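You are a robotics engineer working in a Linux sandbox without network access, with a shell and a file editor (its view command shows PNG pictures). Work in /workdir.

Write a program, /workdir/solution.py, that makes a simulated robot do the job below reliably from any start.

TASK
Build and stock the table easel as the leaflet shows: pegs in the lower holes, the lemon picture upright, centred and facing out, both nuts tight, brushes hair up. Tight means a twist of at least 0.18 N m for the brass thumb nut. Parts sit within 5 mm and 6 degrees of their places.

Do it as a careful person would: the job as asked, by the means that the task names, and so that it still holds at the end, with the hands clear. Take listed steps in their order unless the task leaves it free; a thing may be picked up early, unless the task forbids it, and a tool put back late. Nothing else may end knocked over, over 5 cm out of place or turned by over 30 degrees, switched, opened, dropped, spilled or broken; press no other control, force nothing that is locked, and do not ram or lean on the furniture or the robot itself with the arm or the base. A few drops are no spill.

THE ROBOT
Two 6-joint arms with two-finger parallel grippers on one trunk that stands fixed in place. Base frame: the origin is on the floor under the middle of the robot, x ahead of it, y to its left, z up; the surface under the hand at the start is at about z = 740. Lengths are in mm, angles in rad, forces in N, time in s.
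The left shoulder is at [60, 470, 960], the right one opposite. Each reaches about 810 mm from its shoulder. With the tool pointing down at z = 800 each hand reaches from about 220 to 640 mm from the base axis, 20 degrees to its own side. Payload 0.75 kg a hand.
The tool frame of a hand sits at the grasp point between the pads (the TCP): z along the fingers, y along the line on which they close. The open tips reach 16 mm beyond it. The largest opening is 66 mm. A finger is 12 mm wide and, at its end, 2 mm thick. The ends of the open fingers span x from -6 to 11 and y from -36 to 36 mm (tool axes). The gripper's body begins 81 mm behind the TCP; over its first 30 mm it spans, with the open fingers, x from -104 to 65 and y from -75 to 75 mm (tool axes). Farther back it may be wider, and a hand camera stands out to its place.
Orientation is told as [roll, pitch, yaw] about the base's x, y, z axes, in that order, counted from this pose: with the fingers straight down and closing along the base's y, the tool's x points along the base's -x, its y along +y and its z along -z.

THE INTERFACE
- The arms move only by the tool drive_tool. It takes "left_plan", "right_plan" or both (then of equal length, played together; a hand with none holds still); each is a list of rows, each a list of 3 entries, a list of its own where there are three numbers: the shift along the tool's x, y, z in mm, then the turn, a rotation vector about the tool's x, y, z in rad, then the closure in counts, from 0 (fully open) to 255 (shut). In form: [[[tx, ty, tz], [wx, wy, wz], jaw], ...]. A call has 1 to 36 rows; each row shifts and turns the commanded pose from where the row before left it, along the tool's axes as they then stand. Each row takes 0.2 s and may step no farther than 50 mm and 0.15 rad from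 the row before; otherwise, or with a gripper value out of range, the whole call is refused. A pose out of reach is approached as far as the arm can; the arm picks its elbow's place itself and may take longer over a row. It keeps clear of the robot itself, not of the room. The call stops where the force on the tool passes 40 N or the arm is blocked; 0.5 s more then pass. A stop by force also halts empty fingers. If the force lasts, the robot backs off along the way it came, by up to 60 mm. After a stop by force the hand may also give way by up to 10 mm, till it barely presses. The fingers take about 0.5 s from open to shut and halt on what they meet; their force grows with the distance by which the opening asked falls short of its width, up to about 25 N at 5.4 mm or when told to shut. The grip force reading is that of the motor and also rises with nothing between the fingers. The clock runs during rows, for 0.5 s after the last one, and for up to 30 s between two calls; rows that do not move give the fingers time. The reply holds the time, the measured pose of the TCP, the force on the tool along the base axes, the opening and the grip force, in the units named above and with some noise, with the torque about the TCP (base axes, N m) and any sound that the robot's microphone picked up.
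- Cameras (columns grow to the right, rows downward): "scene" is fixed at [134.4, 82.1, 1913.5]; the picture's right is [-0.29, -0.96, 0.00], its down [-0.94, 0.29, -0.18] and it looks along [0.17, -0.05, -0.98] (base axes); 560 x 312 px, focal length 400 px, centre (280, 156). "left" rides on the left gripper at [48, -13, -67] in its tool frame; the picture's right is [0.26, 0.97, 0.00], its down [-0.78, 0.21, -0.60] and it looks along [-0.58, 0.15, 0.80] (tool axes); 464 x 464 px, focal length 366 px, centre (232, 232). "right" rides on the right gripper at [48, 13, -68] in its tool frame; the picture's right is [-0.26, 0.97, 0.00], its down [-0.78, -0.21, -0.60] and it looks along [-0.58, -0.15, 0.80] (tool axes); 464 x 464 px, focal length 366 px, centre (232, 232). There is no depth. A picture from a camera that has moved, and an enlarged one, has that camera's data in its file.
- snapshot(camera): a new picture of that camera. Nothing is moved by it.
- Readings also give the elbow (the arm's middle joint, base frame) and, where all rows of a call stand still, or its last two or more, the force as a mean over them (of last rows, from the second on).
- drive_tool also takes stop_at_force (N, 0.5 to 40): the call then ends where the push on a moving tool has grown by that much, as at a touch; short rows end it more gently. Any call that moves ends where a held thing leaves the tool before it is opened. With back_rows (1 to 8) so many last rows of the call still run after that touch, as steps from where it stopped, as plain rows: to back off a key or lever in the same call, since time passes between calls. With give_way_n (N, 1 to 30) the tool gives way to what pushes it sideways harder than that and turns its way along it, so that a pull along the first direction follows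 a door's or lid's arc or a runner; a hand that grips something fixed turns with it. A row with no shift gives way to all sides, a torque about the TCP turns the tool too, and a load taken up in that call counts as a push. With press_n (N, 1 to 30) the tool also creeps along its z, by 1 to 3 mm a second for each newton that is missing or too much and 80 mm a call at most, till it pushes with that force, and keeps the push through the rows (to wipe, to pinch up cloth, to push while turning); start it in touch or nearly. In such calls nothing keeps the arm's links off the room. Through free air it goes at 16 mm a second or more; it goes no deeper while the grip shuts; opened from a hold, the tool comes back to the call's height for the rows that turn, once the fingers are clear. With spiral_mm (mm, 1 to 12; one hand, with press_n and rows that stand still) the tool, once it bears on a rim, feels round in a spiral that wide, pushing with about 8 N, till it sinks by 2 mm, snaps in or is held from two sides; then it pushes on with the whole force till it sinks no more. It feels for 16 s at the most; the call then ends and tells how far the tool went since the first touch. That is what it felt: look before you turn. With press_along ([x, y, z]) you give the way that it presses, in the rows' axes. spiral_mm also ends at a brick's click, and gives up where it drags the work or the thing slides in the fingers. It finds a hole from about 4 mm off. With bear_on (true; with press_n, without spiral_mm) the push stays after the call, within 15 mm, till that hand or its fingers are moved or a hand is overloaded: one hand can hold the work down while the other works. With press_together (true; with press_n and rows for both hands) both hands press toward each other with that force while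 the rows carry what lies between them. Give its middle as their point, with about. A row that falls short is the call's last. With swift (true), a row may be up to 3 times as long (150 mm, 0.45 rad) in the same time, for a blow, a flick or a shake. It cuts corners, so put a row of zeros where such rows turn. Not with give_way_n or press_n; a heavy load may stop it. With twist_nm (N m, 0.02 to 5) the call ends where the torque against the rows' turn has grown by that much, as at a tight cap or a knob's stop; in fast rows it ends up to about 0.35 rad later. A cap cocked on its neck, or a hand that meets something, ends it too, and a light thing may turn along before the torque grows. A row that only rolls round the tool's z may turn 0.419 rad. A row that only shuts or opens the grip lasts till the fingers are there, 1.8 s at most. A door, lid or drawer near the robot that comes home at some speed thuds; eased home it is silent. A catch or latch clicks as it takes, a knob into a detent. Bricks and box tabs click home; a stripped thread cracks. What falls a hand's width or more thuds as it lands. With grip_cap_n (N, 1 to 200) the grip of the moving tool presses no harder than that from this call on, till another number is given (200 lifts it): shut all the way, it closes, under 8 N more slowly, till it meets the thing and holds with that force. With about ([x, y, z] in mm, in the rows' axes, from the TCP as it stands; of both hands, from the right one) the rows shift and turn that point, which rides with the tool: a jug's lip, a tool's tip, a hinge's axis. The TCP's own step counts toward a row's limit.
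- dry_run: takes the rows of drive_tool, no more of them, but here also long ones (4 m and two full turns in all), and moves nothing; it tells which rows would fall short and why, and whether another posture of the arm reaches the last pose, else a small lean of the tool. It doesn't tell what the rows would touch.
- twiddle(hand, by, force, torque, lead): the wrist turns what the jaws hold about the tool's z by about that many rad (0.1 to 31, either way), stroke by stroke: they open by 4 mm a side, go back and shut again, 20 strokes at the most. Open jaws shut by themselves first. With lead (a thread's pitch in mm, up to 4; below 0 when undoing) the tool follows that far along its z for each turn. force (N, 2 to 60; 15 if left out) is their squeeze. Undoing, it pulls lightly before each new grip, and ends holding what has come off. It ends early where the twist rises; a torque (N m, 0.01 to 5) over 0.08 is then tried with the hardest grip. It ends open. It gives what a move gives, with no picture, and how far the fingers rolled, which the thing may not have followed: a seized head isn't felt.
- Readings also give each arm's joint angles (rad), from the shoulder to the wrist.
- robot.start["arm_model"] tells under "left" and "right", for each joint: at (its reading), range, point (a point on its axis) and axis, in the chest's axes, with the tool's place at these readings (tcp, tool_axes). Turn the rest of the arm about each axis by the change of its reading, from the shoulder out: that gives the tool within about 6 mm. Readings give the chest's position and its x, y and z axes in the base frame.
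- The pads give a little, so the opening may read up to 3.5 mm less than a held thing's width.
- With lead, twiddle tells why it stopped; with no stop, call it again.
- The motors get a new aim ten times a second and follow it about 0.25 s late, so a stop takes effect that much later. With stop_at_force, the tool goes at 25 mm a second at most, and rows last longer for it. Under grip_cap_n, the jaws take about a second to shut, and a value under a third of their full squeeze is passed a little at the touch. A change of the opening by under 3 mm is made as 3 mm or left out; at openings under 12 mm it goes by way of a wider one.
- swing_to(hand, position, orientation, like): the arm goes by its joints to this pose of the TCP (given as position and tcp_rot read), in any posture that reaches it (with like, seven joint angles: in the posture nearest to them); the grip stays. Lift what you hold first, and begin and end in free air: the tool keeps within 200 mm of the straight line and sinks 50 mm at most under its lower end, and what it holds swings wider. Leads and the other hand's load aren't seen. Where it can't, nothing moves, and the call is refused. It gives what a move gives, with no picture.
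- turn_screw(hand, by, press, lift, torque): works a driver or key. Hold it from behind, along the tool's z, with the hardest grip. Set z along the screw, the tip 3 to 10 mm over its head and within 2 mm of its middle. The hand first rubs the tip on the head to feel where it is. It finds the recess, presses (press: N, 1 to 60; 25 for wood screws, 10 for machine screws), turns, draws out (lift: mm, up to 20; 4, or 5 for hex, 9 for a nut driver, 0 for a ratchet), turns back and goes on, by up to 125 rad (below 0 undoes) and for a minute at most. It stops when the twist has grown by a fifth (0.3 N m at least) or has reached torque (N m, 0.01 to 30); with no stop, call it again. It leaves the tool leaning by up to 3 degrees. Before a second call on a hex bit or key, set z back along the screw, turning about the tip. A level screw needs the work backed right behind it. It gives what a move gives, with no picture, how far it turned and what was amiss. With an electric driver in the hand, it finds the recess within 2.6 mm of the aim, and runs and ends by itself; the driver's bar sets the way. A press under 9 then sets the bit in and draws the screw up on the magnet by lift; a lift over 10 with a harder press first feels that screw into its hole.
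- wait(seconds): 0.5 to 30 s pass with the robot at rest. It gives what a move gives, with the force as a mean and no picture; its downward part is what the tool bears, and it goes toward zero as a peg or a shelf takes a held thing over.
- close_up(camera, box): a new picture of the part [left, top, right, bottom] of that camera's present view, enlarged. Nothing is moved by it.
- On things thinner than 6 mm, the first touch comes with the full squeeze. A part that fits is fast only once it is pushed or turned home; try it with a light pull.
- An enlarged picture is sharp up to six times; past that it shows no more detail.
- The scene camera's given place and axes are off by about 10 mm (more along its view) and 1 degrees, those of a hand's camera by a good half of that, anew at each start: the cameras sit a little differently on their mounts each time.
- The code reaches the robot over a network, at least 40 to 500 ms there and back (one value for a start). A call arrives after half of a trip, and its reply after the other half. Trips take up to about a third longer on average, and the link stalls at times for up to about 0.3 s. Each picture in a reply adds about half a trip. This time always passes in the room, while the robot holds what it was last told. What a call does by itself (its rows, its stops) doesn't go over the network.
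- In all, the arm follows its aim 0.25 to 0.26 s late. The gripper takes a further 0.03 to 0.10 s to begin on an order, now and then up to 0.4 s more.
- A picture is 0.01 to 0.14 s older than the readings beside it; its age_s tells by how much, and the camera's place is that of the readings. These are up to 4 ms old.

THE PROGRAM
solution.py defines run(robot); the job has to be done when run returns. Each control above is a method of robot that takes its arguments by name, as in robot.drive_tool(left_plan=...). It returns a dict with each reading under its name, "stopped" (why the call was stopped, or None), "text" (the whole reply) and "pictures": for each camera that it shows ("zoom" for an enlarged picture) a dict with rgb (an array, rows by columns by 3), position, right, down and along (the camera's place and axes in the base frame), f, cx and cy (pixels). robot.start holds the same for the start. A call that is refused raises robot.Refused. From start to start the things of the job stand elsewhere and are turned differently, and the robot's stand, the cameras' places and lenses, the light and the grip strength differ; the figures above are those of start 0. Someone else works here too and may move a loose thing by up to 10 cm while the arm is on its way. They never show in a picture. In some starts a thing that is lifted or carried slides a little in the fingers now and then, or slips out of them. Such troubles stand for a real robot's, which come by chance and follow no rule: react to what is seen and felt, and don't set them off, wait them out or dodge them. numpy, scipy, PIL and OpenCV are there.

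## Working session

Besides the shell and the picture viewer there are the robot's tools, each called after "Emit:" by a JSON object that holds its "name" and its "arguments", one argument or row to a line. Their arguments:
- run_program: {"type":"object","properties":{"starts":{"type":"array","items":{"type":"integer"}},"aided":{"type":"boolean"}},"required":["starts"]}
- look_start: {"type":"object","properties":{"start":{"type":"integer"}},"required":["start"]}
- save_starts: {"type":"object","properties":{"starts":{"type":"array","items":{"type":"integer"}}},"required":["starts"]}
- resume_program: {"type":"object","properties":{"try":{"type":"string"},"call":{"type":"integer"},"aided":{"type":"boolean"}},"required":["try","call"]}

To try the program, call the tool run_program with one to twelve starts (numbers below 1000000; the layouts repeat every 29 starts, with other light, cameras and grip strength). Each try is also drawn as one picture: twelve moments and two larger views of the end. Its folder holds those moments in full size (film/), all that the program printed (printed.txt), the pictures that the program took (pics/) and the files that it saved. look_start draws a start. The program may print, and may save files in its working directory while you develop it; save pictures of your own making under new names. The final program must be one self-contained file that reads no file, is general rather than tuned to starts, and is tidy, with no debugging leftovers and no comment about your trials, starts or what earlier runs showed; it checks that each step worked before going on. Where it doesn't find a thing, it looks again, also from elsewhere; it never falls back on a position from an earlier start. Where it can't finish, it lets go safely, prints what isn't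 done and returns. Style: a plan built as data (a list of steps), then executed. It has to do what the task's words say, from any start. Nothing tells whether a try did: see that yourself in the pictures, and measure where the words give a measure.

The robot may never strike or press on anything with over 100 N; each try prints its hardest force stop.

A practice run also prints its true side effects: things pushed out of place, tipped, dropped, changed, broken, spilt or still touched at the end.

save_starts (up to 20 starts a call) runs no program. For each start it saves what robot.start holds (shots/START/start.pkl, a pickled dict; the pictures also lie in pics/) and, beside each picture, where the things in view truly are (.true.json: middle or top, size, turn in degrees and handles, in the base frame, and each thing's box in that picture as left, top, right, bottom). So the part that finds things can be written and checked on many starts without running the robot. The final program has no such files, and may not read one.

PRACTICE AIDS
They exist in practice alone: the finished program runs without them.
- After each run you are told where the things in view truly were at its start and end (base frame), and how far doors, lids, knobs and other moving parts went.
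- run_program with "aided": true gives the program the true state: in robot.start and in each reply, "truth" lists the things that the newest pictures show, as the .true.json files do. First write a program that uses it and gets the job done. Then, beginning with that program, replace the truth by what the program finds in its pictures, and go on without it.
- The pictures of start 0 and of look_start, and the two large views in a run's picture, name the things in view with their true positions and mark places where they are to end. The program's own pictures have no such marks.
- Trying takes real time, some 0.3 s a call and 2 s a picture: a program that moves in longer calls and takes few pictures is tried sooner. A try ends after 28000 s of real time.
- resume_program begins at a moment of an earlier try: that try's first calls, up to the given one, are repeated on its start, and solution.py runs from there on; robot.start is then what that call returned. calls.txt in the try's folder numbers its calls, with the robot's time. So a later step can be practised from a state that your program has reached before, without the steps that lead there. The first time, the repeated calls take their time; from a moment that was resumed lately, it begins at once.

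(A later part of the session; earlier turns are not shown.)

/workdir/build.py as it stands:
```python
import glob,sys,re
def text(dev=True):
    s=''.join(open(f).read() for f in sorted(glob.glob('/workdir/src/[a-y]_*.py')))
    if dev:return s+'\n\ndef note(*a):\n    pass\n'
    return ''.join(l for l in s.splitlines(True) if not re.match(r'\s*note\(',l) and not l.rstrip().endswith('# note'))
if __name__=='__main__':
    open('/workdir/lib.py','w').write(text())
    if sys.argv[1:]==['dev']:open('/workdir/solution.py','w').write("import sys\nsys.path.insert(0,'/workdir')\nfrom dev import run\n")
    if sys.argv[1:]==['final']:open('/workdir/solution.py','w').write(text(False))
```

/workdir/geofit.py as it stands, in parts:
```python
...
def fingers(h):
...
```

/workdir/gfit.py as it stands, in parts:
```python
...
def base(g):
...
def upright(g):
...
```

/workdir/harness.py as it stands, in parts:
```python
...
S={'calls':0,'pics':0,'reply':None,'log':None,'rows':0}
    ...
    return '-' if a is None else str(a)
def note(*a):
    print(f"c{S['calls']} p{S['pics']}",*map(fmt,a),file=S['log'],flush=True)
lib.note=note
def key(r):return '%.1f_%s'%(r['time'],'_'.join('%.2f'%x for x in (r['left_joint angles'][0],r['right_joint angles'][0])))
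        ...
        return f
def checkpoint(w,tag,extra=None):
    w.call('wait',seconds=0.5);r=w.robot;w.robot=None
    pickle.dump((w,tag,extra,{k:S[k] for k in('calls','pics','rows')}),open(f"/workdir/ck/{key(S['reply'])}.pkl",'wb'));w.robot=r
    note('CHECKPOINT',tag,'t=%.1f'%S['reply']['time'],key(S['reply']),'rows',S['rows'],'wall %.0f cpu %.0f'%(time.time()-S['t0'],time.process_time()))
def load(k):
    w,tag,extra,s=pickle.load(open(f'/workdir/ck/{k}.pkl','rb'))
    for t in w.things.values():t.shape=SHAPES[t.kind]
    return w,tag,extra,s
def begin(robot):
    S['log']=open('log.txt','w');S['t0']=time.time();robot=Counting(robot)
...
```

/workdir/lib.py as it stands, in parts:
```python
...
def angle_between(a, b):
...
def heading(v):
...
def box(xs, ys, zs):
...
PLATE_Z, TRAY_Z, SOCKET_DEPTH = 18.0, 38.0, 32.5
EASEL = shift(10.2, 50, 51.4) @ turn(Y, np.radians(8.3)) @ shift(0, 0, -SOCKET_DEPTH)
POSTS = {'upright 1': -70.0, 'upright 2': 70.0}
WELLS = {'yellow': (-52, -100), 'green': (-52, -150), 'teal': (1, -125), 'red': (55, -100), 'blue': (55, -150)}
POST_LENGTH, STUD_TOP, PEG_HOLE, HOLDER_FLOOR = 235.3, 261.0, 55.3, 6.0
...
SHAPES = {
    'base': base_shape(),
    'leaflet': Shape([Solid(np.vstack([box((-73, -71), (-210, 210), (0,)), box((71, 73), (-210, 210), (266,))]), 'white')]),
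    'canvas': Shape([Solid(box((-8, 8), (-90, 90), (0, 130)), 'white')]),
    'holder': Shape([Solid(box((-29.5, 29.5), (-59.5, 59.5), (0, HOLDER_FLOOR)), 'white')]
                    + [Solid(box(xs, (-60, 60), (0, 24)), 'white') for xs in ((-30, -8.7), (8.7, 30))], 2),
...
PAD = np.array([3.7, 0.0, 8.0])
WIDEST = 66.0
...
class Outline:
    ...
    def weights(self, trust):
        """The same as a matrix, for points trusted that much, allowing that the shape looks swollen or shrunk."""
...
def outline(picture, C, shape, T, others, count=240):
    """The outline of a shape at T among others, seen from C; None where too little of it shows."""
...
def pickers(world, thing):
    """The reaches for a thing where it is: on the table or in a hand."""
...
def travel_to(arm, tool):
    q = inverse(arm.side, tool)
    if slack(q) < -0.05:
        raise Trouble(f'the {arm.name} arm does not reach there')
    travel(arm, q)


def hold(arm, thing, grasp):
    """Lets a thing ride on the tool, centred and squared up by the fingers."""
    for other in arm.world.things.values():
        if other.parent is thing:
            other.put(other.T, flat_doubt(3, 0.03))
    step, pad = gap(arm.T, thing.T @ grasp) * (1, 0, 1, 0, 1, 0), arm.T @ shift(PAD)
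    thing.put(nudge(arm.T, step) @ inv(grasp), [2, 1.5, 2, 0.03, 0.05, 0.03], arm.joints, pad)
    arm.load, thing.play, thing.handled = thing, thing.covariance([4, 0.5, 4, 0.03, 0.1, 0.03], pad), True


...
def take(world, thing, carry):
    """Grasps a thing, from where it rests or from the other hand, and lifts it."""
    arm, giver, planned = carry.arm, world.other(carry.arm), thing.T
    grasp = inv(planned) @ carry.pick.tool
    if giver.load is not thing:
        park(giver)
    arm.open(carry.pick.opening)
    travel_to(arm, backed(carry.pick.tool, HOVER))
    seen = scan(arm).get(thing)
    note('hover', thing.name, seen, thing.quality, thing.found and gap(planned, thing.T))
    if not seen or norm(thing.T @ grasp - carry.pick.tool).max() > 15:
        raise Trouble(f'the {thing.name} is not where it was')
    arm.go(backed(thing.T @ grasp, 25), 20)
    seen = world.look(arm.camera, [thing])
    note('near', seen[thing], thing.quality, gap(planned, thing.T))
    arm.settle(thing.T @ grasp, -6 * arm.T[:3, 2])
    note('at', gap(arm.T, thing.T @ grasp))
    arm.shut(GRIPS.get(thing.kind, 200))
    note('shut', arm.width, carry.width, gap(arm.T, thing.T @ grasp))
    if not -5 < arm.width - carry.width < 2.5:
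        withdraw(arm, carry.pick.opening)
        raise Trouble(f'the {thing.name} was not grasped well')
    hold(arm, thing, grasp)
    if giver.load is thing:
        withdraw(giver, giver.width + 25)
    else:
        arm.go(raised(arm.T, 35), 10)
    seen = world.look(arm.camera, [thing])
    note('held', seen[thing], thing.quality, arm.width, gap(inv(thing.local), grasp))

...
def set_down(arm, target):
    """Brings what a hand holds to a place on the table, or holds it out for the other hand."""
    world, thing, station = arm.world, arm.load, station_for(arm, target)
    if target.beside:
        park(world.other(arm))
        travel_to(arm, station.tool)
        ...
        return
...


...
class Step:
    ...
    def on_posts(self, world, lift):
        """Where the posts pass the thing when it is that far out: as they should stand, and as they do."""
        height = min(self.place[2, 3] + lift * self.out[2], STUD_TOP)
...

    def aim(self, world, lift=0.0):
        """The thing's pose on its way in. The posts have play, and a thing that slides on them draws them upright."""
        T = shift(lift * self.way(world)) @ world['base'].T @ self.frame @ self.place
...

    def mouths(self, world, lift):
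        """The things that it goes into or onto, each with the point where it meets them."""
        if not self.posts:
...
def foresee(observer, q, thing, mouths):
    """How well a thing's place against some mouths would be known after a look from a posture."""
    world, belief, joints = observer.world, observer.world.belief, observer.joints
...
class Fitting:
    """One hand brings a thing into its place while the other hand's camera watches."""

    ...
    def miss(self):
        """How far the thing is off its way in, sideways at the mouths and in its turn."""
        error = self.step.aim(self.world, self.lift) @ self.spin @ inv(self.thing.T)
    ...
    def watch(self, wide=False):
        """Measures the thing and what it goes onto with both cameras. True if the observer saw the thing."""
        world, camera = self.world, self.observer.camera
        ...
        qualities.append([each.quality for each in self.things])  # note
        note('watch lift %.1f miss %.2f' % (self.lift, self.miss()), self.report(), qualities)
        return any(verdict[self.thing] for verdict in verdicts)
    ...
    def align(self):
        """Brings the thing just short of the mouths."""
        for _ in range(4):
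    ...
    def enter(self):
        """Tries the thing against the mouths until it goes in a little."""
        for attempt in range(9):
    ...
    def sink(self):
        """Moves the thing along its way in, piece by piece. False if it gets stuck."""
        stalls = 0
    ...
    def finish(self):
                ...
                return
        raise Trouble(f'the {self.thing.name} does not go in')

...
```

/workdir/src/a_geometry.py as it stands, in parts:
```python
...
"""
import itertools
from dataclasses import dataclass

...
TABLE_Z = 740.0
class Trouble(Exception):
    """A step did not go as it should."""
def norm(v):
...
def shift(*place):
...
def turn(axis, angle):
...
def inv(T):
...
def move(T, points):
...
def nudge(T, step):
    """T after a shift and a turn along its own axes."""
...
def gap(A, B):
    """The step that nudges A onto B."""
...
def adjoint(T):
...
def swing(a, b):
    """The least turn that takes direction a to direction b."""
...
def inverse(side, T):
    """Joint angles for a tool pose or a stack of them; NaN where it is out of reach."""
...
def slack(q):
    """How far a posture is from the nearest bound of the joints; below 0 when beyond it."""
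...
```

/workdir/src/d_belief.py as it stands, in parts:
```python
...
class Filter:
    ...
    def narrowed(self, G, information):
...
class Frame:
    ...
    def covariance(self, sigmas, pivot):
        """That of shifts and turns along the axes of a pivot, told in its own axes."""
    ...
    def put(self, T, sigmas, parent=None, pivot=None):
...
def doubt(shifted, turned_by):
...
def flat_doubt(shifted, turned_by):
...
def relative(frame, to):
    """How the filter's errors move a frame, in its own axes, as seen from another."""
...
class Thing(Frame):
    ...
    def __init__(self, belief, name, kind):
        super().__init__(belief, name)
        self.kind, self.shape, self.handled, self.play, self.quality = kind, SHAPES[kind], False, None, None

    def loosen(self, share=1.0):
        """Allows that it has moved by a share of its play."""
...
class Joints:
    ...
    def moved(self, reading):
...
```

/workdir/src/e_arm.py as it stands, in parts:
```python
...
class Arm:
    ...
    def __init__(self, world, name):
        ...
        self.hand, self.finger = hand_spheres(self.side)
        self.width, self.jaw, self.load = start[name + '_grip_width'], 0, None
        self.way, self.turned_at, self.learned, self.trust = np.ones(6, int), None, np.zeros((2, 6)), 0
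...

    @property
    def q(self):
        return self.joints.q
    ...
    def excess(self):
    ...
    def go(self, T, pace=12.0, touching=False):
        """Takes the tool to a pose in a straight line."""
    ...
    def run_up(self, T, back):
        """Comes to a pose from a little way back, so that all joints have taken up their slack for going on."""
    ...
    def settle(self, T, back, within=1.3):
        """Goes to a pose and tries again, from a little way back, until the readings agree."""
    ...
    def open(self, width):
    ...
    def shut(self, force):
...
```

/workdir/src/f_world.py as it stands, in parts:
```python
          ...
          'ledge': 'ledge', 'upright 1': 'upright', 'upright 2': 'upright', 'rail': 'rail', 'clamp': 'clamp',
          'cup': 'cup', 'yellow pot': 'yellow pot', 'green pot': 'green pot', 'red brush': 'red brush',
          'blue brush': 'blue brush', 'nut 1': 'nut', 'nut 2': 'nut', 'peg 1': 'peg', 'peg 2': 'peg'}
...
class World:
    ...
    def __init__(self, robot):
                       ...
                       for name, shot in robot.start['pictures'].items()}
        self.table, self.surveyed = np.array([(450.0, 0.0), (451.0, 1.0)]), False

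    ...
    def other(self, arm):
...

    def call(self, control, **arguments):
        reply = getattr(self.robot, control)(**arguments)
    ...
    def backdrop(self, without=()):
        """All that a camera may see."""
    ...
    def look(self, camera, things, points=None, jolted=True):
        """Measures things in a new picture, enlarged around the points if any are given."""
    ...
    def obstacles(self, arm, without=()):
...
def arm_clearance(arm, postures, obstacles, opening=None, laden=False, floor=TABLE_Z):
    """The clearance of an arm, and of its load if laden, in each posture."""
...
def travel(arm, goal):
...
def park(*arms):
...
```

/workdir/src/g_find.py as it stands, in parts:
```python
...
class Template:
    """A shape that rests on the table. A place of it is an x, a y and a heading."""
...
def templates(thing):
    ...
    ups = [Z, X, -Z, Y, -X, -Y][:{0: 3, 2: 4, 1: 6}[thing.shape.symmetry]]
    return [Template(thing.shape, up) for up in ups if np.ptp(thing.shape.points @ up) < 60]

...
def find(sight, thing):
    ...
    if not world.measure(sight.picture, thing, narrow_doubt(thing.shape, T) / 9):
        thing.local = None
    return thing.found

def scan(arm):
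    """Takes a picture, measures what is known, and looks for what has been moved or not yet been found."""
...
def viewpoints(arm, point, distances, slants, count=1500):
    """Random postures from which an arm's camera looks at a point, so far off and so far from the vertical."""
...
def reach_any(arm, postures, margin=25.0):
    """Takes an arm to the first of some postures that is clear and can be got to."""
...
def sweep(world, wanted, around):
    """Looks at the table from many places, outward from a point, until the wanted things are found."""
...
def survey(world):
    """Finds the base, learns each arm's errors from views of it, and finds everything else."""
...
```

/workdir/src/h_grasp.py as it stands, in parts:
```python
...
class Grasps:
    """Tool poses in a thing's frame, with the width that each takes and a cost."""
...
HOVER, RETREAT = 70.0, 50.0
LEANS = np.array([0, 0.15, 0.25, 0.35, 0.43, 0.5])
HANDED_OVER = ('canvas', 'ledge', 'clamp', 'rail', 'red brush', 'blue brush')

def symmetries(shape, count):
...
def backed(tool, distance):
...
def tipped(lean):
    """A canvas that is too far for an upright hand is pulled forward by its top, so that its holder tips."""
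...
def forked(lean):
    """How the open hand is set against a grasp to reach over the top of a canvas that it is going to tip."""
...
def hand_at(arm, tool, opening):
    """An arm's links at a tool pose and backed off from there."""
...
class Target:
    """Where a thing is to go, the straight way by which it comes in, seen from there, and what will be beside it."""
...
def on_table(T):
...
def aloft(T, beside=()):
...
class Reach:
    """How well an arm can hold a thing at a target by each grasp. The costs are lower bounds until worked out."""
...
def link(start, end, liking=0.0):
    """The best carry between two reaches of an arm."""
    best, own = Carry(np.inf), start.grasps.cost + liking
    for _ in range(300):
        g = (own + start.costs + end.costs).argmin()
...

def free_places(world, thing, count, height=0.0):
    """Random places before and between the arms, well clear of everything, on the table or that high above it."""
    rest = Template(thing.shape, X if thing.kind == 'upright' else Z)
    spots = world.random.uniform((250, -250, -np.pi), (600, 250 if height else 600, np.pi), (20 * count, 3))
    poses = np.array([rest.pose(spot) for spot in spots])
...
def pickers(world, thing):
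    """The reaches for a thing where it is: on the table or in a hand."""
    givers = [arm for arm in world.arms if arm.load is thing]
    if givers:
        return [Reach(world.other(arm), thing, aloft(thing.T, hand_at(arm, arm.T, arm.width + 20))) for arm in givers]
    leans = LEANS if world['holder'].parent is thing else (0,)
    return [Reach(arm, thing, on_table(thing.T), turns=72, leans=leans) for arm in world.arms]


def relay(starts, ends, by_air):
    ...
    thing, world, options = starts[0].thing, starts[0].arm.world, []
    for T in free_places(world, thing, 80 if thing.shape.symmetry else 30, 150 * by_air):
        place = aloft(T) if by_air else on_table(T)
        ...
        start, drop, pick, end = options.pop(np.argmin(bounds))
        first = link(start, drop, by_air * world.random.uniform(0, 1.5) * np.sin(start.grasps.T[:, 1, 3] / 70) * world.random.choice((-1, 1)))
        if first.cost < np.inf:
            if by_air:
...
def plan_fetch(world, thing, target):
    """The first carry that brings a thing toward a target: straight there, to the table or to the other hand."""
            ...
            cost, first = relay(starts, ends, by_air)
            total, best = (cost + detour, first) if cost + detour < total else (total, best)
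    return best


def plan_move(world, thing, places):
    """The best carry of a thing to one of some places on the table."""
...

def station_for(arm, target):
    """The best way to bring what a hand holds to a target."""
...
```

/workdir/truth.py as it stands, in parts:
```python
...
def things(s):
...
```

```bash
cd /workdir; cp src/i_skills.py /tmp/i_old.py; python3 - <<'E'
p='src/h_grasp.py';s=open(p).read()
s=s.replace("for _ in range(300):","for _ in range(1500):")
s=s.replace("""            total, best = (cost + detour, first) if cost + detour < total else (total, best)
    return best
""","""            total, best = (cost + detour, first) if cost + detour < total else (total, best)
    return replace(best, cost=total)
""")
s=s.replace('''def free_places(world, thing, count, height=0.0):
    """Random places before and between the arms, well clear of everything, on the table or that high above it."""
    rest = Template(thing.shape, X if thing.kind == 'upright' else Z)
    spots = world.random.uniform((250, -250, -np.pi), (600, 250 if height else 600, np.pi), (20 * count, 3))''','''def free_places(world, thing, count, ys, height=0.0):
    """Random places within some bounds of y, well clear of everything, on the table or about that high above it."""
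    rest = Template(thing.shape, X if thing.kind == 'upright' else Z)
    spots = world.random.uniform((250, ys[0], -np.pi), (620, ys[1], np.pi), (40 * count, 3))''')
s=s.replace("free_places(world, thing, 80 if thing.shape.symmetry else 30, 150 * by_air)","free_places(world, thing, 80 if thing.shape.symmetry else 30, (-250, 250 if by_air else 600), 150 * by_air)")
s=s.replace("""        first = link(start, drop, by_air * world.random.uniform(0, 1.5) * np.sin(start.grasps.T[:, 1, 3] / 70) * world.random.choice((-1, 1)))
""","""        first = link(start, drop, by_air * world.random.uniform(-0.02, 0.02) * start.grasps.T[:, 1, 3])
""")
a=s.index("def station_for(")
s=s[:a]+'''def reach_as_held(arm, target, turns=24):
    return Reach(arm, arm.load, target, turns=turns, grasps=Grasps(inv(arm.load.local)[None], np.array([arm.width]), np.zeros(1)))


def station_for(arm, target):
    """The best way to bring what a hand holds to a target."""
    station = reach_as_held(arm, target).station(0)
    if station.cost == np.inf:
        raise Trouble(f'the {arm.load.name} cannot be brought there as it is held')
    return station
'''
open(p,'w').write(s)
p='src/a_geometry.py';s=open(p).read()
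s=s.replace("from dataclasses import dataclass","from dataclasses import dataclass, field, replace")
open(p,'w').write(s)
p='src/f_world.py';s=open(p).read()
s=s.replace("self.table, self.surveyed = np.array([(450.0, 0.0), (451.0, 1.0)]), False","self.table, self.surveyed, self.done = np.array([(450.0, 0.0), (451.0, 1.0)]), False, []")
s=s.replace("""    def call(self, control""","""    def holder_of(self, thing):
        return next((arm for arm in self.arms if arm.load is thing), None)

    def call(self, control""")
open(p,'w').write(s)
p='src/h_grasp.py';s=open(p).read()
s=s.replace("""    givers = [arm for arm in world.arms if arm.load is thing]
    if givers:
        return [Reach(world.other(arm), thing, aloft(thing.T, hand_at(arm, arm.T, arm.width + 20))) for arm in givers]
    leans = LEANS if world['holder'].parent is thing else (0,)
    return [Reach(arm, thing, on_table(thing.T), turns=72, leans=leans) for arm in world.arms]
""","""    giver = world.holder_of(thing)
    if giver:
        return [Reach(world.other(giver), thing, aloft(thing.T, hand_at(giver, giver.T, giver.width + 20)))]
    place = on_table(thing.T) if thing.parent is None else Target(thing.T, Z, 0.0)
    leans = LEANS if world['holder'].parent is thing else (0,)
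    return [Reach(arm, thing, place, turns=72, leans=leans) for arm in world.arms]
""").replace('where it is: on the table or in a hand','where it is: in a hand, on the table or on the easel')
open(p,'w').write(s)
E
cat > src/i_skills.py <<'E'


# ---------------------------------------------------------------- taking things and leaving them

GRIPS = {'peg': 20, 'cup': 10, 'yellow pot': 15, 'green pot': 15, 'red brush': 15, 'blue brush': 15}


def raised(T, height):
    return shift(0, 0, height) @ T


def travel_to(arm, tool):
    q = inverse(arm.side, tool)
    if slack(q) < -0.05:
        raise Trouble(f'the {arm.name} arm does not reach there')
    travel(arm, q)


def hold(arm, thing, grasp):
    """Lets a thing ride on the tool, centred and squared up by the fingers."""
    step, pad = gap(arm.T, thing.T @ grasp) * (1, 0, 1, 0, 1, 0), arm.T @ shift(PAD)
    thing.put(nudge(arm.T, step) @ inv(grasp), [2, 1.5, 2, 0.03, 0.05, 0.03], arm.joints, pad)
    arm.load, arm.held_width, thing.handled = thing, arm.width, True
    thing.play = thing.covariance([4, 0.5, 4, 0.03, 0.1, 0.03], pad)


def see_load(arm):
    """Measures how a thing sits in the hand."""
    for share in (2, 3, 0):
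        seen = arm.world.look(arm.camera, [arm.load])[arm.load]
        note('held', seen, arm.load.quality, arm.width, gap(inv(arm.load.local), arm.grasp) * (1, 1, 1, 57, 57, 57))
        if seen is not False:
            break
        arm.load.loosen(share)


def withdraw(arm, opening):
    arm.load = None
    arm.open(opening)
    arm.go(backed(arm.T, RETREAT), 20)


def take(thing, carry):
    """Grasps a thing, from where it rests or from the other hand, and lifts it."""
    arm, world, pick, planned = carry.arm, carry.arm.world, carry.pick, thing.T
    giver, grasp, lying = world.holder_of(thing), inv(planned) @ pick.tool, thing.parent is None
    approach = forked(pick.lean) @ grasp
    note('take', thing.name, arm.name, carry.cost, 'lean', pick.lean, 'open', pick.opening, 'pad', move(grasp, PAD), 'along', grasp[:3, 2], carry.target.kind)
    arm.grasp = grasp  # note
    if not giver:
        park(world.other(arm))
    arm.open(pick.opening)
    travel_to(arm, backed(planned @ approach, HOVER))
    seen = scan(arm).get(thing)
    note('hover', seen, thing.quality, thing.found and gap(planned, thing.T))
    if not seen or np.abs(thing.T @ approach - planned @ approach).max() > 15:
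        raise Trouble(f'the {thing.name} is not where it was')
    arm.go(backed(thing.T @ approach, 25), 20)
    seen = world.look(arm.camera, [thing])
    note('near', seen[thing], thing.quality, gap(planned, thing.T))
    arm.settle(thing.T @ approach, -6 * arm.T[:3, 2])
    note('at', gap(arm.T, thing.T @ approach))
    if pick.lean:
        arm.go(thing.T @ tipped(pick.lean) @ grasp, 4)
        arm.shut(6)
    arm.shut(GRIPS.get(thing.kind, 200))
    note('shut', arm.width, carry.width, gap(arm.T, thing.T @ tipped(pick.lean) @ grasp))
    if not -5 < arm.width - carry.width < 2.5:
        withdraw(arm, pick.opening)
        raise Trouble(f'the {thing.name} was not grasped well')
    if world['holder'].parent is thing:
        world['holder'].put(world['holder'].T, flat_doubt(4, 0.04))
    thing.local = thing.local @ tipped(pick.lean)
    hold(arm, thing, grasp)
    if giver:
        withdraw(giver, giver.width + 20)
    elif lying:
        arm.go(shift(35 * (thing.T[:3, 2] if pick.lean else Z)) @ arm.T, 10)
    see_load(arm)


def set_down(arm, target):
    """Brings what a hand holds to a place on the table, or holds it out for the other hand."""
    world, thing, station = arm.world, arm.load, station_for(arm, target)
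    park(world.other(arm))
    if target.kind == 'aloft':
        travel_to(arm, station.tool)
        see_load(arm)
        return
    spot = station.tool @ thing.local
    spot = raised(spot, TABLE_Z - move(spot, thing.shape.points)[:, 2].min())
    travel_to(arm, raised(station.tool, 30))
    scan(arm)
    arm.settle(raised(spot, 4) @ inv(thing.local), 6 * Z)
    arm.go(raised(spot, -1.5) @ inv(thing.local), 2, touching=True)
    note('down', gap(thing.T, spot))
    spot[:2, 3] = thing.T[:2, 3]
    thing.put(spot, [2, 2, 0.2, 0.003, 0.003, 0.03])
    thing.play = None
    withdraw(arm, station.opening)
    seen = scan(arm)
    note('left', seen.get(thing), thing.quality, thing.found and gap(thing.T, spot))


# ---------------------------------------------------------------- fitting things in

@dataclass
class Step:
    """A thing, the skill that fits it, and its place in a frame on the base. It is free at clear mm out of its
    place, meets the base or the posts at entry mm, and may then be off sideways by the leeway. It is brought
    in leaning forward by the slant."""
    thing: str
    skill: type
    frame: np.ndarray
    place: np.ndarray
    clear: float
    entry: float
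    leeway: float
    posts: tuple = ()
    out: tuple = (0, 0, 1)
    slant: float = 0.0

    def way(self, world):
        return (world['base'].T @ self.frame)[:3, :3] @ self.out

    def on_posts(self, world, lift):
        """Where the posts pass the thing when it is that far out: as they should stand, and as they do."""
        height = min(self.place[2, 3] + lift * self.out[2], STUD_TOP)
        return (np.array([move(world['base'].T @ EASEL, (0, POSTS[name], height)) for name in self.posts]),
                np.array([move(world[name].T, height * Z) for name in self.posts]))

    def aim(self, world, lift=0.0):
        """The thing's pose on its way in. The posts have play, and a thing that slides on them draws them upright."""
        T = shift(lift * self.way(world)) @ world['base'].T @ self.frame @ self.place @ turn(Y, -self.slant)
        if not self.posts:
            return T
        ideal, actual = self.on_posts(world, lift)
        actual += (ideal - actual) * np.clip((self.entry - 20 - lift) / 30, 0, 0.7)
        twist = swing(ideal[1] - ideal[0], actual[1] - actual[0]) if len(ideal) > 1 else np.eye(4)
        return shift(actual.mean(0)) @ twist @ shift(-ideal.mean(0)) @ T

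    def home(self, world):
        return self.aim(world) @ turn(Y, self.slant)

    def mouths(self, world, lift):
        """The things that it goes into or onto, each with the point where it meets them."""
        if not self.posts:
            return {world['base']: self.aim(world, max(lift, self.entry))[:3, 3]}
        return dict(zip([world[name] for name in self.posts], self.on_posts(world, lift)[1]))

    def target(self, world):
        return Target(self.aim(world), self.way(world), self.clear)

    def astray(self, world):
        """How far the thing is from its place, in mm and degrees."""
        thing = world[self.thing]
        homes = self.home(world) @ symmetries(thing.shape, 180)
        turns = Rotation.from_matrix((inv(thing.T) @ homes)[:, :3, :3]).magnitude()
        return norm(thing.middle - move(homes[0], thing.shape.middle)), np.degrees(turns.min())


def foresee(observer, q, thing, mouths):
    """How well a thing's place against some mouths would be known after a look from a posture."""
    world, belief, joints = observer.world, observer.world.belief, observer.joints
    saved = belief.P.copy(), joints.reading, joints.errors.copy()
    joints.moved(q - joints.errors[0])
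    for each in [thing, *mouths]:
        line = outline(world.lenses[observer.name], observer.camera.T, each.shape, each.T, world.backdrop([each]), 100)
        if line and len(line.slopes) > 25:
            information = line.slopes.T @ line.weights(np.ones(len(line.slopes))) @ line.slopes
            belief.P = belief.narrowed(relative(each, observer.camera), information)
    slopes = np.vstack([(adjoint(shift(-point)) @ (thing.slopes() - host.slopes()))[:3] for host, point in mouths.items()])
    variance = np.sum(slopes @ belief.P * slopes) / len(mouths)
    belief.P, joints.reading, joints.errors = saved
    return np.sqrt(variance)


def post_observer(observer, thing, mouths, beside=()):
    """Takes a camera to where it sees most of a thing at some mouths and is not in the way."""
    postures = viewpoints(observer, np.mean(list(mouths.values()), 0), (160, 400), (0.2, 1.6), 8000)[:200]
    postures = postures[arm_clearance(observer, postures, observer.world.obstacles(observer) + list(beside)) > 20][:30]
    doubts = [foresee(observer, q, thing, mouths) for q in postures]
    note('views', len(postures), np.sort(doubts)[:4])
    if not reach_any(observer, postures[np.argsort(doubts)], 15):
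        raise Trouble(f'the {thing.name} cannot be watched')


class Fitting:
    """One hand brings a thing into its place while the other hand's camera watches."""

    def __init__(self, step, arm):
        self.step, self.arm, self.thing, self.world = step, arm, arm.load, arm.world
        self.observer, target = arm.world.other(arm), step.target(arm.world)
        station = self.station(target)
        self.opening, self.spin = station.opening, inv(target.T) @ station.tool @ self.thing.local
        self.things = [self.thing, *step.mouths(self.world, 0)] + [self.world['base']] * bool(step.posts)

    def station(self, target):
        return station_for(self.arm, target)

    def tool(self, lift):
        return self.step.aim(self.world, lift) @ self.spin @ inv(self.thing.local)

    @property
    def lift(self):
        return (self.thing.T[:3, 3] - self.step.aim(self.world)[:3, 3]) @ self.step.way(self.world)

    def miss(self):
        """How far the thing is off its way in, sideways at the mouths and in its turn."""
        error = self.step.aim(self.world, self.lift) @ self.spin @ inv(self.thing.T)
        points = np.array(list(self.step.mouths(self.world, self.lift).values()))
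        tilt = norm(Rotation.from_matrix(error[:3, :3]).as_rotvec())
        return max(norm(move(error, points) - points).max(), tilt * 20)

    def room_needed(self):
        return [part for lift in np.linspace(0, self.step.clear, 5) for part in hand_at(self.arm, self.tool(lift), WIDEST)]

    def post_observer(self):
        post_observer(self.observer, self.thing, self.step.mouths(self.world, self.lift), self.room_needed())

    def watch(self, wide=False):
        """Measures the thing and what it goes onto with both cameras. True if the observer saw the thing."""
        world, camera = self.world, self.observer.camera
        verdicts = [world.look(camera, self.things[::-1])] if wide else []
        qualities = [[each.quality for each in self.things]] if wide else []  # note
        for point in self.step.mouths(world, max(self.lift, 0)).values():
            verdicts.append(world.look(camera, self.things[::-1], point + box(*[(-28, 28)] * 3)))
            qualities.append([each.quality for each in self.things])  # note
        world.look(self.arm.camera, self.things, jolted=False)
        qualities.append([each.quality for each in self.things])  # note
        note('watch lift %.1f miss %.2f' % (self.lift, self.miss()), self.report(), qualities)
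        return any(verdict[self.thing] for verdict in verdicts)

    def report(self):  # note
        return gap(self.step.aim(self.world, self.lift), self.thing.T @ inv(self.spin)) * (1, 1, 1, 57, 57, 57)  # note

    def watch_anew(self):
        for _ in range(3):
            self.post_observer()
            if self.watch(wide=True):
                return
            self.thing.loosen()
        raise Trouble(f'the {self.thing.name} is not seen in the hand')

    def align(self):
        """Brings the thing just short of the mouths."""
        for _ in range(4):
            self.arm.run_up(self.tool(self.step.entry + 2.5), 7 * self.step.way(self.world))
            if self.miss() < self.step.leeway:
                break
        note('  align', _ + 1, self.lift, self.miss())

    def push(self, lift, pace=4.0):
        self.arm.go(self.tool(lift), pace, touching=True)
        note('push', lift, self.lift, self.arm.excess() * 1000)
        for each in self.things:
            each.loosen(1 if each.name in self.step.posts else 0.2)

    def enter(self):
        """Tries the thing against the mouths until it goes in a little."""
        for attempt in range(9):
            self.align()
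            if attempt % 3 == 2 or not self.watch():
                self.watch_anew()
            if self.miss() > self.step.leeway:
                self.align()
            self.push(self.step.entry - 5.5, 2)
            if self.lift < self.step.entry - 3:
                self.watch()
                if self.lift < self.step.entry - 2.5:
                    return True
        return False

    def sink(self):
        """Moves the thing along its way in, piece by piece. False if it gets stuck."""
        stalls, piece = 0, 14
        while self.lift > 1.2 and stalls < 3:
            before = self.lift
            self.push(max(before - piece, -2))
            if not self.watch(wide=True):
                self.watch_anew()
            stalls, piece = (stalls + 1, 7) if self.lift > before - 1 else (0, 28)
        return self.lift < 3

    def begin(self):
        """Brings the thing before its place, unless it is on its way in already."""
        if self.miss() > 5 or self.lift > self.step.clear:
            park(self.observer)
            travel_to(self.arm, self.tool(self.step.clear))
            self.thing.loosen(0.3)
            self.world.look(self.arm.camera, self.things)
        self.watch_anew()

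    def leave(self):
        thing, slant = self.thing, self.step.slant
        thing.put(thing.T @ turn(Y, slant), doubt(1, 0.015), self.world['base'])
        thing.play = thing.covariance([0.3, 0.3, 0.1, 0.008, 0.008 + slant / 3, 0.015], shift(move(thing.T, 18 * Z)))
        withdraw(self.arm, self.opening)
        self.watch(wide=True)

    def run(self):
        self.begin()
        if (self.lift < self.step.entry - 3 or self.enter()) and self.sink():
            return self.leave()
        self.arm.go(self.tool(self.step.clear), 6, touching=True)
        raise Trouble(f'the {self.thing.name} does not go in')
E
cat > src/j_nuts.py <<'E'


class Screwing(Fitting):
    pass
E
cat > src/k_plan.py <<'E'


# ---------------------------------------------------------------- the plan

BOTH, FLAT = tuple(POSTS), np.eye(4)
PEG_PLACES = {name: shift(11, y, PEG_HOLE) @ turn(Y, -np.pi / 2) for name, y in POSTS.items()}
WELL_PLACES = {colour: shift(*at, PLATE_Z + 1) for colour, at in WELLS.items()}
PLAN = [
    Step('upright 1', Fitting, EASEL, shift(0, -70, 0), SOCKET_DEPTH + 15, SOCKET_DEPTH, 0.9),
    Step('upright 2', Fitting, EASEL, shift(0, 70, 0), SOCKET_DEPTH + 15, SOCKET_DEPTH, 0.9),
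    Step('peg 1', Fitting, EASEL, PEG_PLACES['upright 1'], 35, 18, 0.9, BOTH[:1], out=(-1, 0, 0)),
    Step('peg 2', Fitting, EASEL, PEG_PLACES['upright 2'], 35, 18, 0.9, BOTH[1:], out=(-1, 0, 0)),
    Step('ledge', Fitting, EASEL, shift(0, 0, 62.3), STUD_TOP - 50, POST_LENGTH - 62.3, 1.3, BOTH),
    Step('canvas', Fitting, EASEL, shift(-17.5, 0, 76.5), 25, 7, 1.8, BOTH, slant=0.14),
    Step('clamp', Fitting, EASEL, shift(0, 0, 198), STUD_TOP - 186, POST_LENGTH - 206, 1.3, BOTH),
    Step('rail', Fitting, EASEL, shift(0, 0, POST_LENGTH), 38, STUD_TOP - POST_LENGTH, 0.9, BOTH),
    Step('nut 1', Screwing, EASEL, shift(0, -70, STUD_TOP), 15, 0, 0.6, BOTH[:1]),
    Step('nut 2', Screwing, EASEL, shift(0, 70, STUD_TOP), 15, 0, 0.6, BOTH[1:]),
    Step('green pot', Fitting, FLAT, WELL_PLACES['green'], 34, 19, 0.7),
    Step('yellow pot', Fitting, FLAT, WELL_PLACES['yellow'], 34, 19, 0.7),
    Step('cup', Fitting, FLAT, WELL_PLACES['teal'], 34, 19, 1.5),
    Step('red brush', Fitting, FLAT, WELL_PLACES['red'], 34, 19, 1.5),
    Step('blue brush', Fitting, FLAT, WELL_PLACES['blue'], 34, 19, 1.5)]


def bring(thing, carry):
    if carry.cost == np.inf:
        raise Trouble(f'no grasp was found for the {thing.name}')
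    take(thing, carry)
    set_down(carry.arm, carry.target)


def fetch(world, step):
    """Gets a thing into a hand that can take it to its place."""
    thing = world[step.thing]
    for _ in range(7):
        if not thing.found:
            sweep(world, [thing], thing.last_seen)
        arm, target = world.holder_of(thing), step.target(world)
        if arm and reach_as_held(arm, target).station(0).cost < np.inf:
            return arm
        carry = plan_fetch(world, thing, target)
        if carry.target is target:
            take(thing, carry)
        elif carry.cost < np.inf:
            bring(thing, carry)
        elif arm:
            put_aside(arm)
        else:
            bring(thing, plan_move(world, thing, free_places(world, thing, 25, (-120, 120))))
        note(world)
    raise Trouble(f'the {thing.name} could not be got hold of')


def put_aside(arm):
    places = [on_table(T) for T in free_places(arm.world, arm.load, 40, (-500, 500))]
    set_down(arm, min(places, key=lambda place: reach_as_held(arm, place, 12).station(0).cost))


def check(world, step):
    """Looks whether a thing sits in its place."""
    thing = world[step.thing]
    note('astray', thing.name, step.astray(world))


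def recover(world):
    """Notes what a hand has lost."""
    for arm in world.arms:
        if arm.load and arm.width < arm.held_width - 5:
            arm.load.last_seen, arm.load.local, arm.load.parent, arm.load = arm.T[:3, 3], None, None, None


def carry_out(world, step, attempts=2):
    for _ in range(attempts):
        try:
            step.skill(step, fetch(world, step)).run()
            check(world, step)
            world.done.append(step.thing)
            return
        except Trouble as trouble:
            print(f'{step.thing}: {trouble}')
            note('TROUBLE', trouble)
            recover(world)
    raise Trouble(f'the {step.thing} could not be put in its place')
E
python3 - <<'E'
p='/workdir/src/d_belief.py';s=open(p).read()
s=s.replace("        self.kind, self.shape, self.handled, self.play, self.quality = kind, SHAPES[kind], False, None, None","        self.kind, self.shape, self.handled, self.play, self.quality = kind, SHAPES[kind], False, None, None\n        self.last_seen = None")
s=s.replace('''    @property
    def found(self):''','''    def lose(self):
        self.last_seen, self.parent, self.local = self.middle, None, None

    @property
    def found(self):''')
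open(p,'w').write(s)
p='/workdir/src/g_find.py';s=open(p).read()
s=s.replace("        thing.local = None\n    return thing.found","        thing.lose()\n    return thing.found").replace("            thing.local = None\n    return seen","            thing.lose()\n    return seen")
open(p,'w').write(s)
p='/workdir/src/k_plan.py';s=open(p).read()
s=s.replace("arm.load.last_seen, arm.load.local, arm.load.parent, arm.load = arm.T[:3, 3], None, None, None","arm.load.lose()\n            arm.load = None")
open(p,'w').write(s)
p='/workdir/src/e_arm.py';s=open(p).read()
s=s.replace("self.width, self.jaw, self.load = start[name + '_grip_width'], 0, None","self.width, self.jaw, self.load, self.held_width = start[name + '_grip_width'], 0, None, None")
open(p,'w').write(s)
p='/workdir/harness.py';s=open(p).read()
s=s.replace("def note(*a):\n","def note(*a):\n    if isinstance(a[0],World):return checkpoint(a[0],len(a[0].done))\n")
s=s.replace("    return w,tag,extra,s\n","    if not hasattr(w,'done'):w.done=[p.thing for p in PLAN[:tag]]\n    return w,tag,extra,s\n")
s=s.replace("""    note('CHECKPOINT'""","""    if 'rec' in S:save_rec();S['rec']=[];S['reckey']=key(S['reply']);S['recname']=S['calls']
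    note('CHECKPOINT'""")
s=s.replace("def checkpoint(","def save_rec():\n    if S.get('rec'):pickle.dump((S['reckey'],S['rec']),open(f\"rec{S['recname']}.pkl\",'wb'))\ndef checkpoint(")
open(p,'w').write(s)
E
cat > dev.py <<'E'
from harness import *
SKIP=('nut 1','nut 2');LAST=8
def run(robot):
    w,tag,f=begin(robot)
    try:
        if tag is None:survey(w)
        S['rec']=[];note(w)
        for step in PLAN[:LAST]:
            if step.thing in w.done or step.thing in SKIP:continue
            note('STEP',step.thing);carry_out(w,step,1);note(w)
    except Exception as e:
        note(traceback.format_exc());print('FAILED',repr(e))
    save_rec()
E
python3 build.py dev; cat > /tmp/a.py <<'E'
import sys;sys.path.insert(0,'/workdir')
from rp import *
w,tag,f,s=load('477.9_0.56_0.96');t0=time.time()
c=plan_fetch(w,w['peg 2'],PLAN[3].target(w));print(c.cost,c.arm and (c.arm.name,c.pick,c.target),time.time()-t0)
E
OMP_NUM_THREADS=1 python3 /tmp/a.py
```

```text
inf None 0.8826439380645752
```

```bash
cd /workdir; cat > /tmp/a.py <<'E'
import sys;sys.path.insert(0,'/workdir')
from rp import *
w,tag,f,s=load('477.9_0.56_0.96');th=w['peg 2']
r=pickers(w,th)[1];out=[]
for g in range(len(r.costs)):
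    for k in np.flatnonzero(r.strain[g]<np.inf):
        p=r.postures[g,k];c={t.name:arm_clearance(r.arm,p,[(t.shape,t.T)],26,floor=0).min() for t in w.things.values() if t is not th and norm(t.middle-th.middle)<330}
        n=min(c,key=c.get);out.append((round(c[n],1),n,round(r.strain[g,k],1),np.degrees(angle_between(r.tools[g,k][:3,2],-Z)).round(),np.degrees(heading(r.tools[g,k][:3,2])).round(),g%2))
for o in sorted(out)[::-1][:12]:print(*o)
E
OMP_NUM_THREADS=1 python3 /tmp/a.py
```

```text
-10.4 canvas 2.6 36.0 18.0 1
-10.5 canvas 2.2 42.0 8.0 1
-11.2 canvas 2.1 48.0 3.0 0
-11.4 canvas 2.4 36.0 13.0 0
-11.5 canvas 2.4 36.0 33.0 1
-11.5 canvas 1.9 42.0 13.0 1
-11.5 canvas 1.6 42.0 28.0 1
-11.5 canvas 1.6 42.0 23.0 1
-11.6 canvas 1.6 42.0 33.0 1
-11.7 canvas 2.6 42.0 33.0 0
-11.7 canvas 2.5 54.0 -2.0 1
-11.7 canvas 2.5 54.0 -2.0 0
```

```bash
cd /workdir; python3 - <<'E'
p='src/h_grasp.py';s=open(p).read()
a=s.index("def plan_move(");b=s.index("def reach_as_held(")
s=s[:a]+'''def plan_moves(world, thing, ys):
    """Carries of a thing to free places on the table, the best first."""
    carries = [link(start, Reach(start.arm, thing, on_table(T), start.costs < np.inf, 12))
               for start, T in itertools.product(pickers(world, thing), free_places(world, thing, 30, ys))]
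    return sorted((carry for carry in carries if carry.cost < np.inf), key=lambda carry: carry.cost)


'''+s[b:]
open(p,'w').write(s)
p='src/a_geometry.py';s=open(p).read()
s=s.replace("import itertools\n","import copy\nimport itertools\n").replace("dataclass, field, replace","dataclass, replace")
open(p,'w').write(s)
p='src/g_find.py';s=open(p).read()
s=s.replace("if np.ptp(thing.shape.points @ up) < 60]","if np.ptp(thing.shape.points @ up) < 60 or up is Z and thing.kind == 'canvas']")
open(p,'w').write(s)
p='src/k_plan.py';s=open(p).read()
s=s.replace('''def bring(thing, carry):
    if carry.cost == np.inf:
        raise Trouble(f'no grasp was found for the {thing.name}')
    take(thing, carry)
    set_down(carry.arm, carry.target)
''','''TWINS = {'upright 1': 'upright 2', 'peg 1': 'peg 2', 'nut 1': 'nut 2'}
MIDDLE = (-150, 150)


def imagined(world, moves=()):
    """A copy of the world in which some things have been moved."""
    dream = copy.deepcopy(world, {id(world.robot): world.robot})
    for name, T in moves:
        dream.relocate(dream[name], T)
    return dream


def rehearse(dream, last=None):
    """Goes through the plan in an imagined world; gives the steps whose things cannot be fetched."""
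    blocked = []
    for step in PLAN[:last]:
        if step.thing not in dream.done:
            if plan_fetch(dream, dream[step.thing], step.target(dream)).cost == np.inf:
                blocked.append(step.thing)
            dream.relocate(dream[step.thing], step.home(dream))
    return blocked


def deal_twins(world):
    """Gives like things to those of their places that are reached more easily."""
    dream = imagined(world)
    for step, following in zip(PLAN, PLAN[1:]):
        if TWINS.get(step.thing) == following.thing and step.thing not in world.done:
            costs = np.array([[min(plan_fetch(dream, dream[one.thing], other.target(dream)).cost, 50)
                               for other in (step, following)] for one in (step, following)])
            note('twins', step.thing, costs.ravel())
            if costs.trace() > costs[::-1].trace() + 0.5:
                for each in (world, dream):
                    each.swap(step.thing, following.thing)
        if step.thing not in world.done:
            dream.relocate(dream[step.thing], step.home(dream))


def unblocking(world, blocked, name):
    """A carry, of the named thing or of the canvas, after which fewer things are blocked."""
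    order = [step.thing for step in PLAN]
    for thing, ys in ((world[name], MIDDLE), (world['canvas'], (-800, world['base'].T[1, 3] - 330))):
        last = max(order.index(name), order.index(thing.name)) + 1
        for carry in plan_moves(world, thing, ys)[:5]:
            if set(rehearse(imagined(world, [(thing.name, carry.target.T)]), last)) <= set(blocked) - {name}:
                return thing, carry
    return None


def make_room(world):
    """Moves what would be out of reach, or in the way, when the easel stands."""
    blocked = rehearse(imagined(world))
    note('blocked', blocked)
    for name in list(blocked):
        found = unblocking(world, blocked, name)
        if found:
            bring(*found)
            blocked.remove(name)
    deal_twins(world)


def bring(thing, carry):
    take(thing, carry)
    set_down(carry.arm, carry.target)
''')
s=s.replace("""            bring(thing, plan_move(world, thing, free_places(world, thing, 25, (-120, 120))))
""","""            for carry in plan_moves(world, thing, MIDDLE)[:1]:
                bring(thing, carry)
""")
open(p,'w').write(s)
p='src/f_world.py';s=open(p).read()
s=s.replace("""    def call(self, control""","""    def swap(self, one, other):
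        self.things[one], self.things[other] = self[other], self[one]
        self[one].name, self[other].name = one, other

    def relocate(self, thing, T):
        \"\"\"Notes that a thing has been taken from where it rested.\"\"\"
        if self['holder'].parent is thing:
            self['holder'].put(self['holder'].T, flat_doubt(4, 0.04))
        thing.parent, thing.local = None, T

    def call(self, control""")
open(p,'w').write(s)
p='src/i_skills.py';s=open(p).read()
s=s.replace("""    if world['holder'].parent is thing:
        world['holder'].put(world['holder'].T, flat_doubt(4, 0.04))
    thing.local = thing.local @ tipped(pick.lean)
""","""    world.relocate(thing, thing.T @ tipped(pick.lean))
""")
open(p,'w').write(s)
p='dev.py';s=open(p).read()
s=s.replace("        for step in PLAN[:LAST]:","        if not getattr(w,'roomy',0):make_room(w);w.roomy=1;note(w)\n        for step in PLAN[:LAST]:")
open(p,'w').write(s)
E
python3 build.py dev; cat > /tmp/a.py <<'E'
import sys;sys.path.insert(0,'/workdir')
from rp import *
from t_plan import ideal
for w in (load('477.9_0.56_0.96')[0],ideal(1),ideal(16),ideal(11)):
    t0=time.time()
    for t in w.things.values():
        t.last_seen=None
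        if not t.found:t.put(shift(300,0,740),doubt(1,.01))
    b=rehearse(imagined(w));print(b,time.time()-t0)
    for n in b:
        r=unblocking(w,b,n);print(n,r and (r[0].name,r[1].cost,r[1].arm.name,r[1].target.T[:3,3],heading(r[1].target.T[:3,0])),time.time()-t0)
    deal_twins(w);print(time.time()-t0)
E
OMP_NUM_THREADS=1 python3 /tmp/a.py
```

```text
['peg 2'] 8.896771669387817
peg 2 ('canvas', np.float64(0.0), 'right', array([ 336.57, -391.46,  740.  ]), np.float64(0.4634934658066441)) 12.364412784576416
c0 p0 twins nut 1 (0.09 0.09 4.20 4.22)
13.356909275054932
['peg 1'] 4.498429298400879
peg 1 ('canvas', np.float64(0.015624682734645328), 'right', array([ 353.31, -403.99,  740.  ]), np.float64(-0.06650198098730842)) 8.232762098312378
c0 p0 twins upright 1 (0.76 1.09 0.76 1.09)
c0 p0 twins peg 1 (50.00 50.00 0.00 0.00)
c0 p0 twins nut 1 (0.01 0.01 0.26 0.21)
10.466419696807861
['peg 1', 'nut 1'] 6.870315790176392
peg 1 ('peg 1', np.float64(0.1426551638217951), 'left', array([295.98,  51.19, 740.  ]), np.float64(0.9248189764942678)) 8.293755292892456
nut 1 None 40.23317217826843
c0 p0 twins upright 1 (0.85 1.73 0.85 1.53)
c0 p0 twins peg 1 (50.00 50.00 2.42 2.62)
c0 p0 twins nut 1 (50.00 50.00 4.14 4.11)
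44.219011068344116
['rail'] 9.637995719909668
rail None 48.12261652946472
c0 p0 twins upright 1 (1.70 0.76 1.90 0.96)
c0 p0 twins peg 1 (1.15 1.52 1.13 4.00)
c0 p0 twins nut 1 (5.99 4.06 5.97 4.06)
51.33888816833496
```

Emit:
{"name": "resume_program", "arguments": {
  "try": "029_start4",
  "call": 235,
  "aided": true
}}

```text
start 4: the program ran to its end; ended at 1118 s after 344 calls; force stops 0; side effects: none; picture: runs/030_start4/film.png
truly, at the start (base frame, mm): easel upright middle [433.0, 320.0, 747.0], turned -92.0 degrees; easel upright middle [436.0, 370.0, 747.0], turned -91.0 degrees; canvas ledge middle [417.0, 532.0, 750.0], turned 167.0 degrees; small lemon canvas middle [578.0, -238.0, 811.0], turned -85.0 degrees; canvas clamp middle [364.0, -142.0, 750.0], turned 73.0 degrees; easel head rail middle [514.0, 421.0, 747.0], turned -6.0 degrees; teal water cup middle [364.0, -309.0, 768.0], turned 74.0 degrees; little yellow pot middle [387.0, 42.0, 760.0], turned 170.0 degrees; little green pot middle [268.0, -161.0, 760.0], turned -36.0 degrees; short red brush middle [488.0, -291.0, 819.0], turned -86.0 degrees; short blue brush middle [485.0, -251.0, 819.0], turned -86.0 degrees; brass thumb nut middle [291.0, 61.0, 748.0], turned 170.0 degrees; brass thumb nut middle [469.0, -400.0, 748.0], turned 95.0 degrees; peg holder middle [484.0, -231.0, 752.0], turned -86.0 degrees; canvas holder middle [578.0, -238.0, 752.0], turned -85.0 degrees; easel base middle [514.0, 100.0, 767.0], turned -90.0 degrees
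truly, at the end (base frame, mm): easel upright middle [540.0, 80.0, 889.0], turned -90.0 degrees; easel upright middle [541.0, 220.0, 889.0], turned -90.0 degrees; canvas ledge middle [521.0, 149.0, 832.0], turned -90.0 degrees; small lemon canvas middle [525.0, 149.0, 901.0], turned -92.0 degrees; canvas clamp middle [545.0, 151.0, 966.0], turned -90.0 degrees; easel head rail middle [553.0, 424.0, 747.0], turned 46.0 degrees; teal water cup middle [364.0, -309.0, 768.0], turned 74.0 degrees; little yellow pot middle [387.0, 42.0, 760.0], turned 170.0 degrees; little green pot middle [268.0, -161.0, 760.0], turned -36.0 degrees; short red brush middle [488.0, -291.0, 819.0], turned -86.0 degrees; short blue brush middle [485.0, -251.0, 819.0], turned -86.0 degrees; brass thumb nut middle [291.0, 61.0, 748.0], turned 170.0 degrees; brass thumb nut middle [469.0, -400.0, 748.0], turned 95.0 degrees; leaflet middle [760.0, 410.0, 873.0], turned -79.0 degrees; easel base middle [514.0, 100.0, 767.0], turned -90.0 degrees
rail: the rail is not where it was
FAILED Trouble('the rail could not be put in its place')
```

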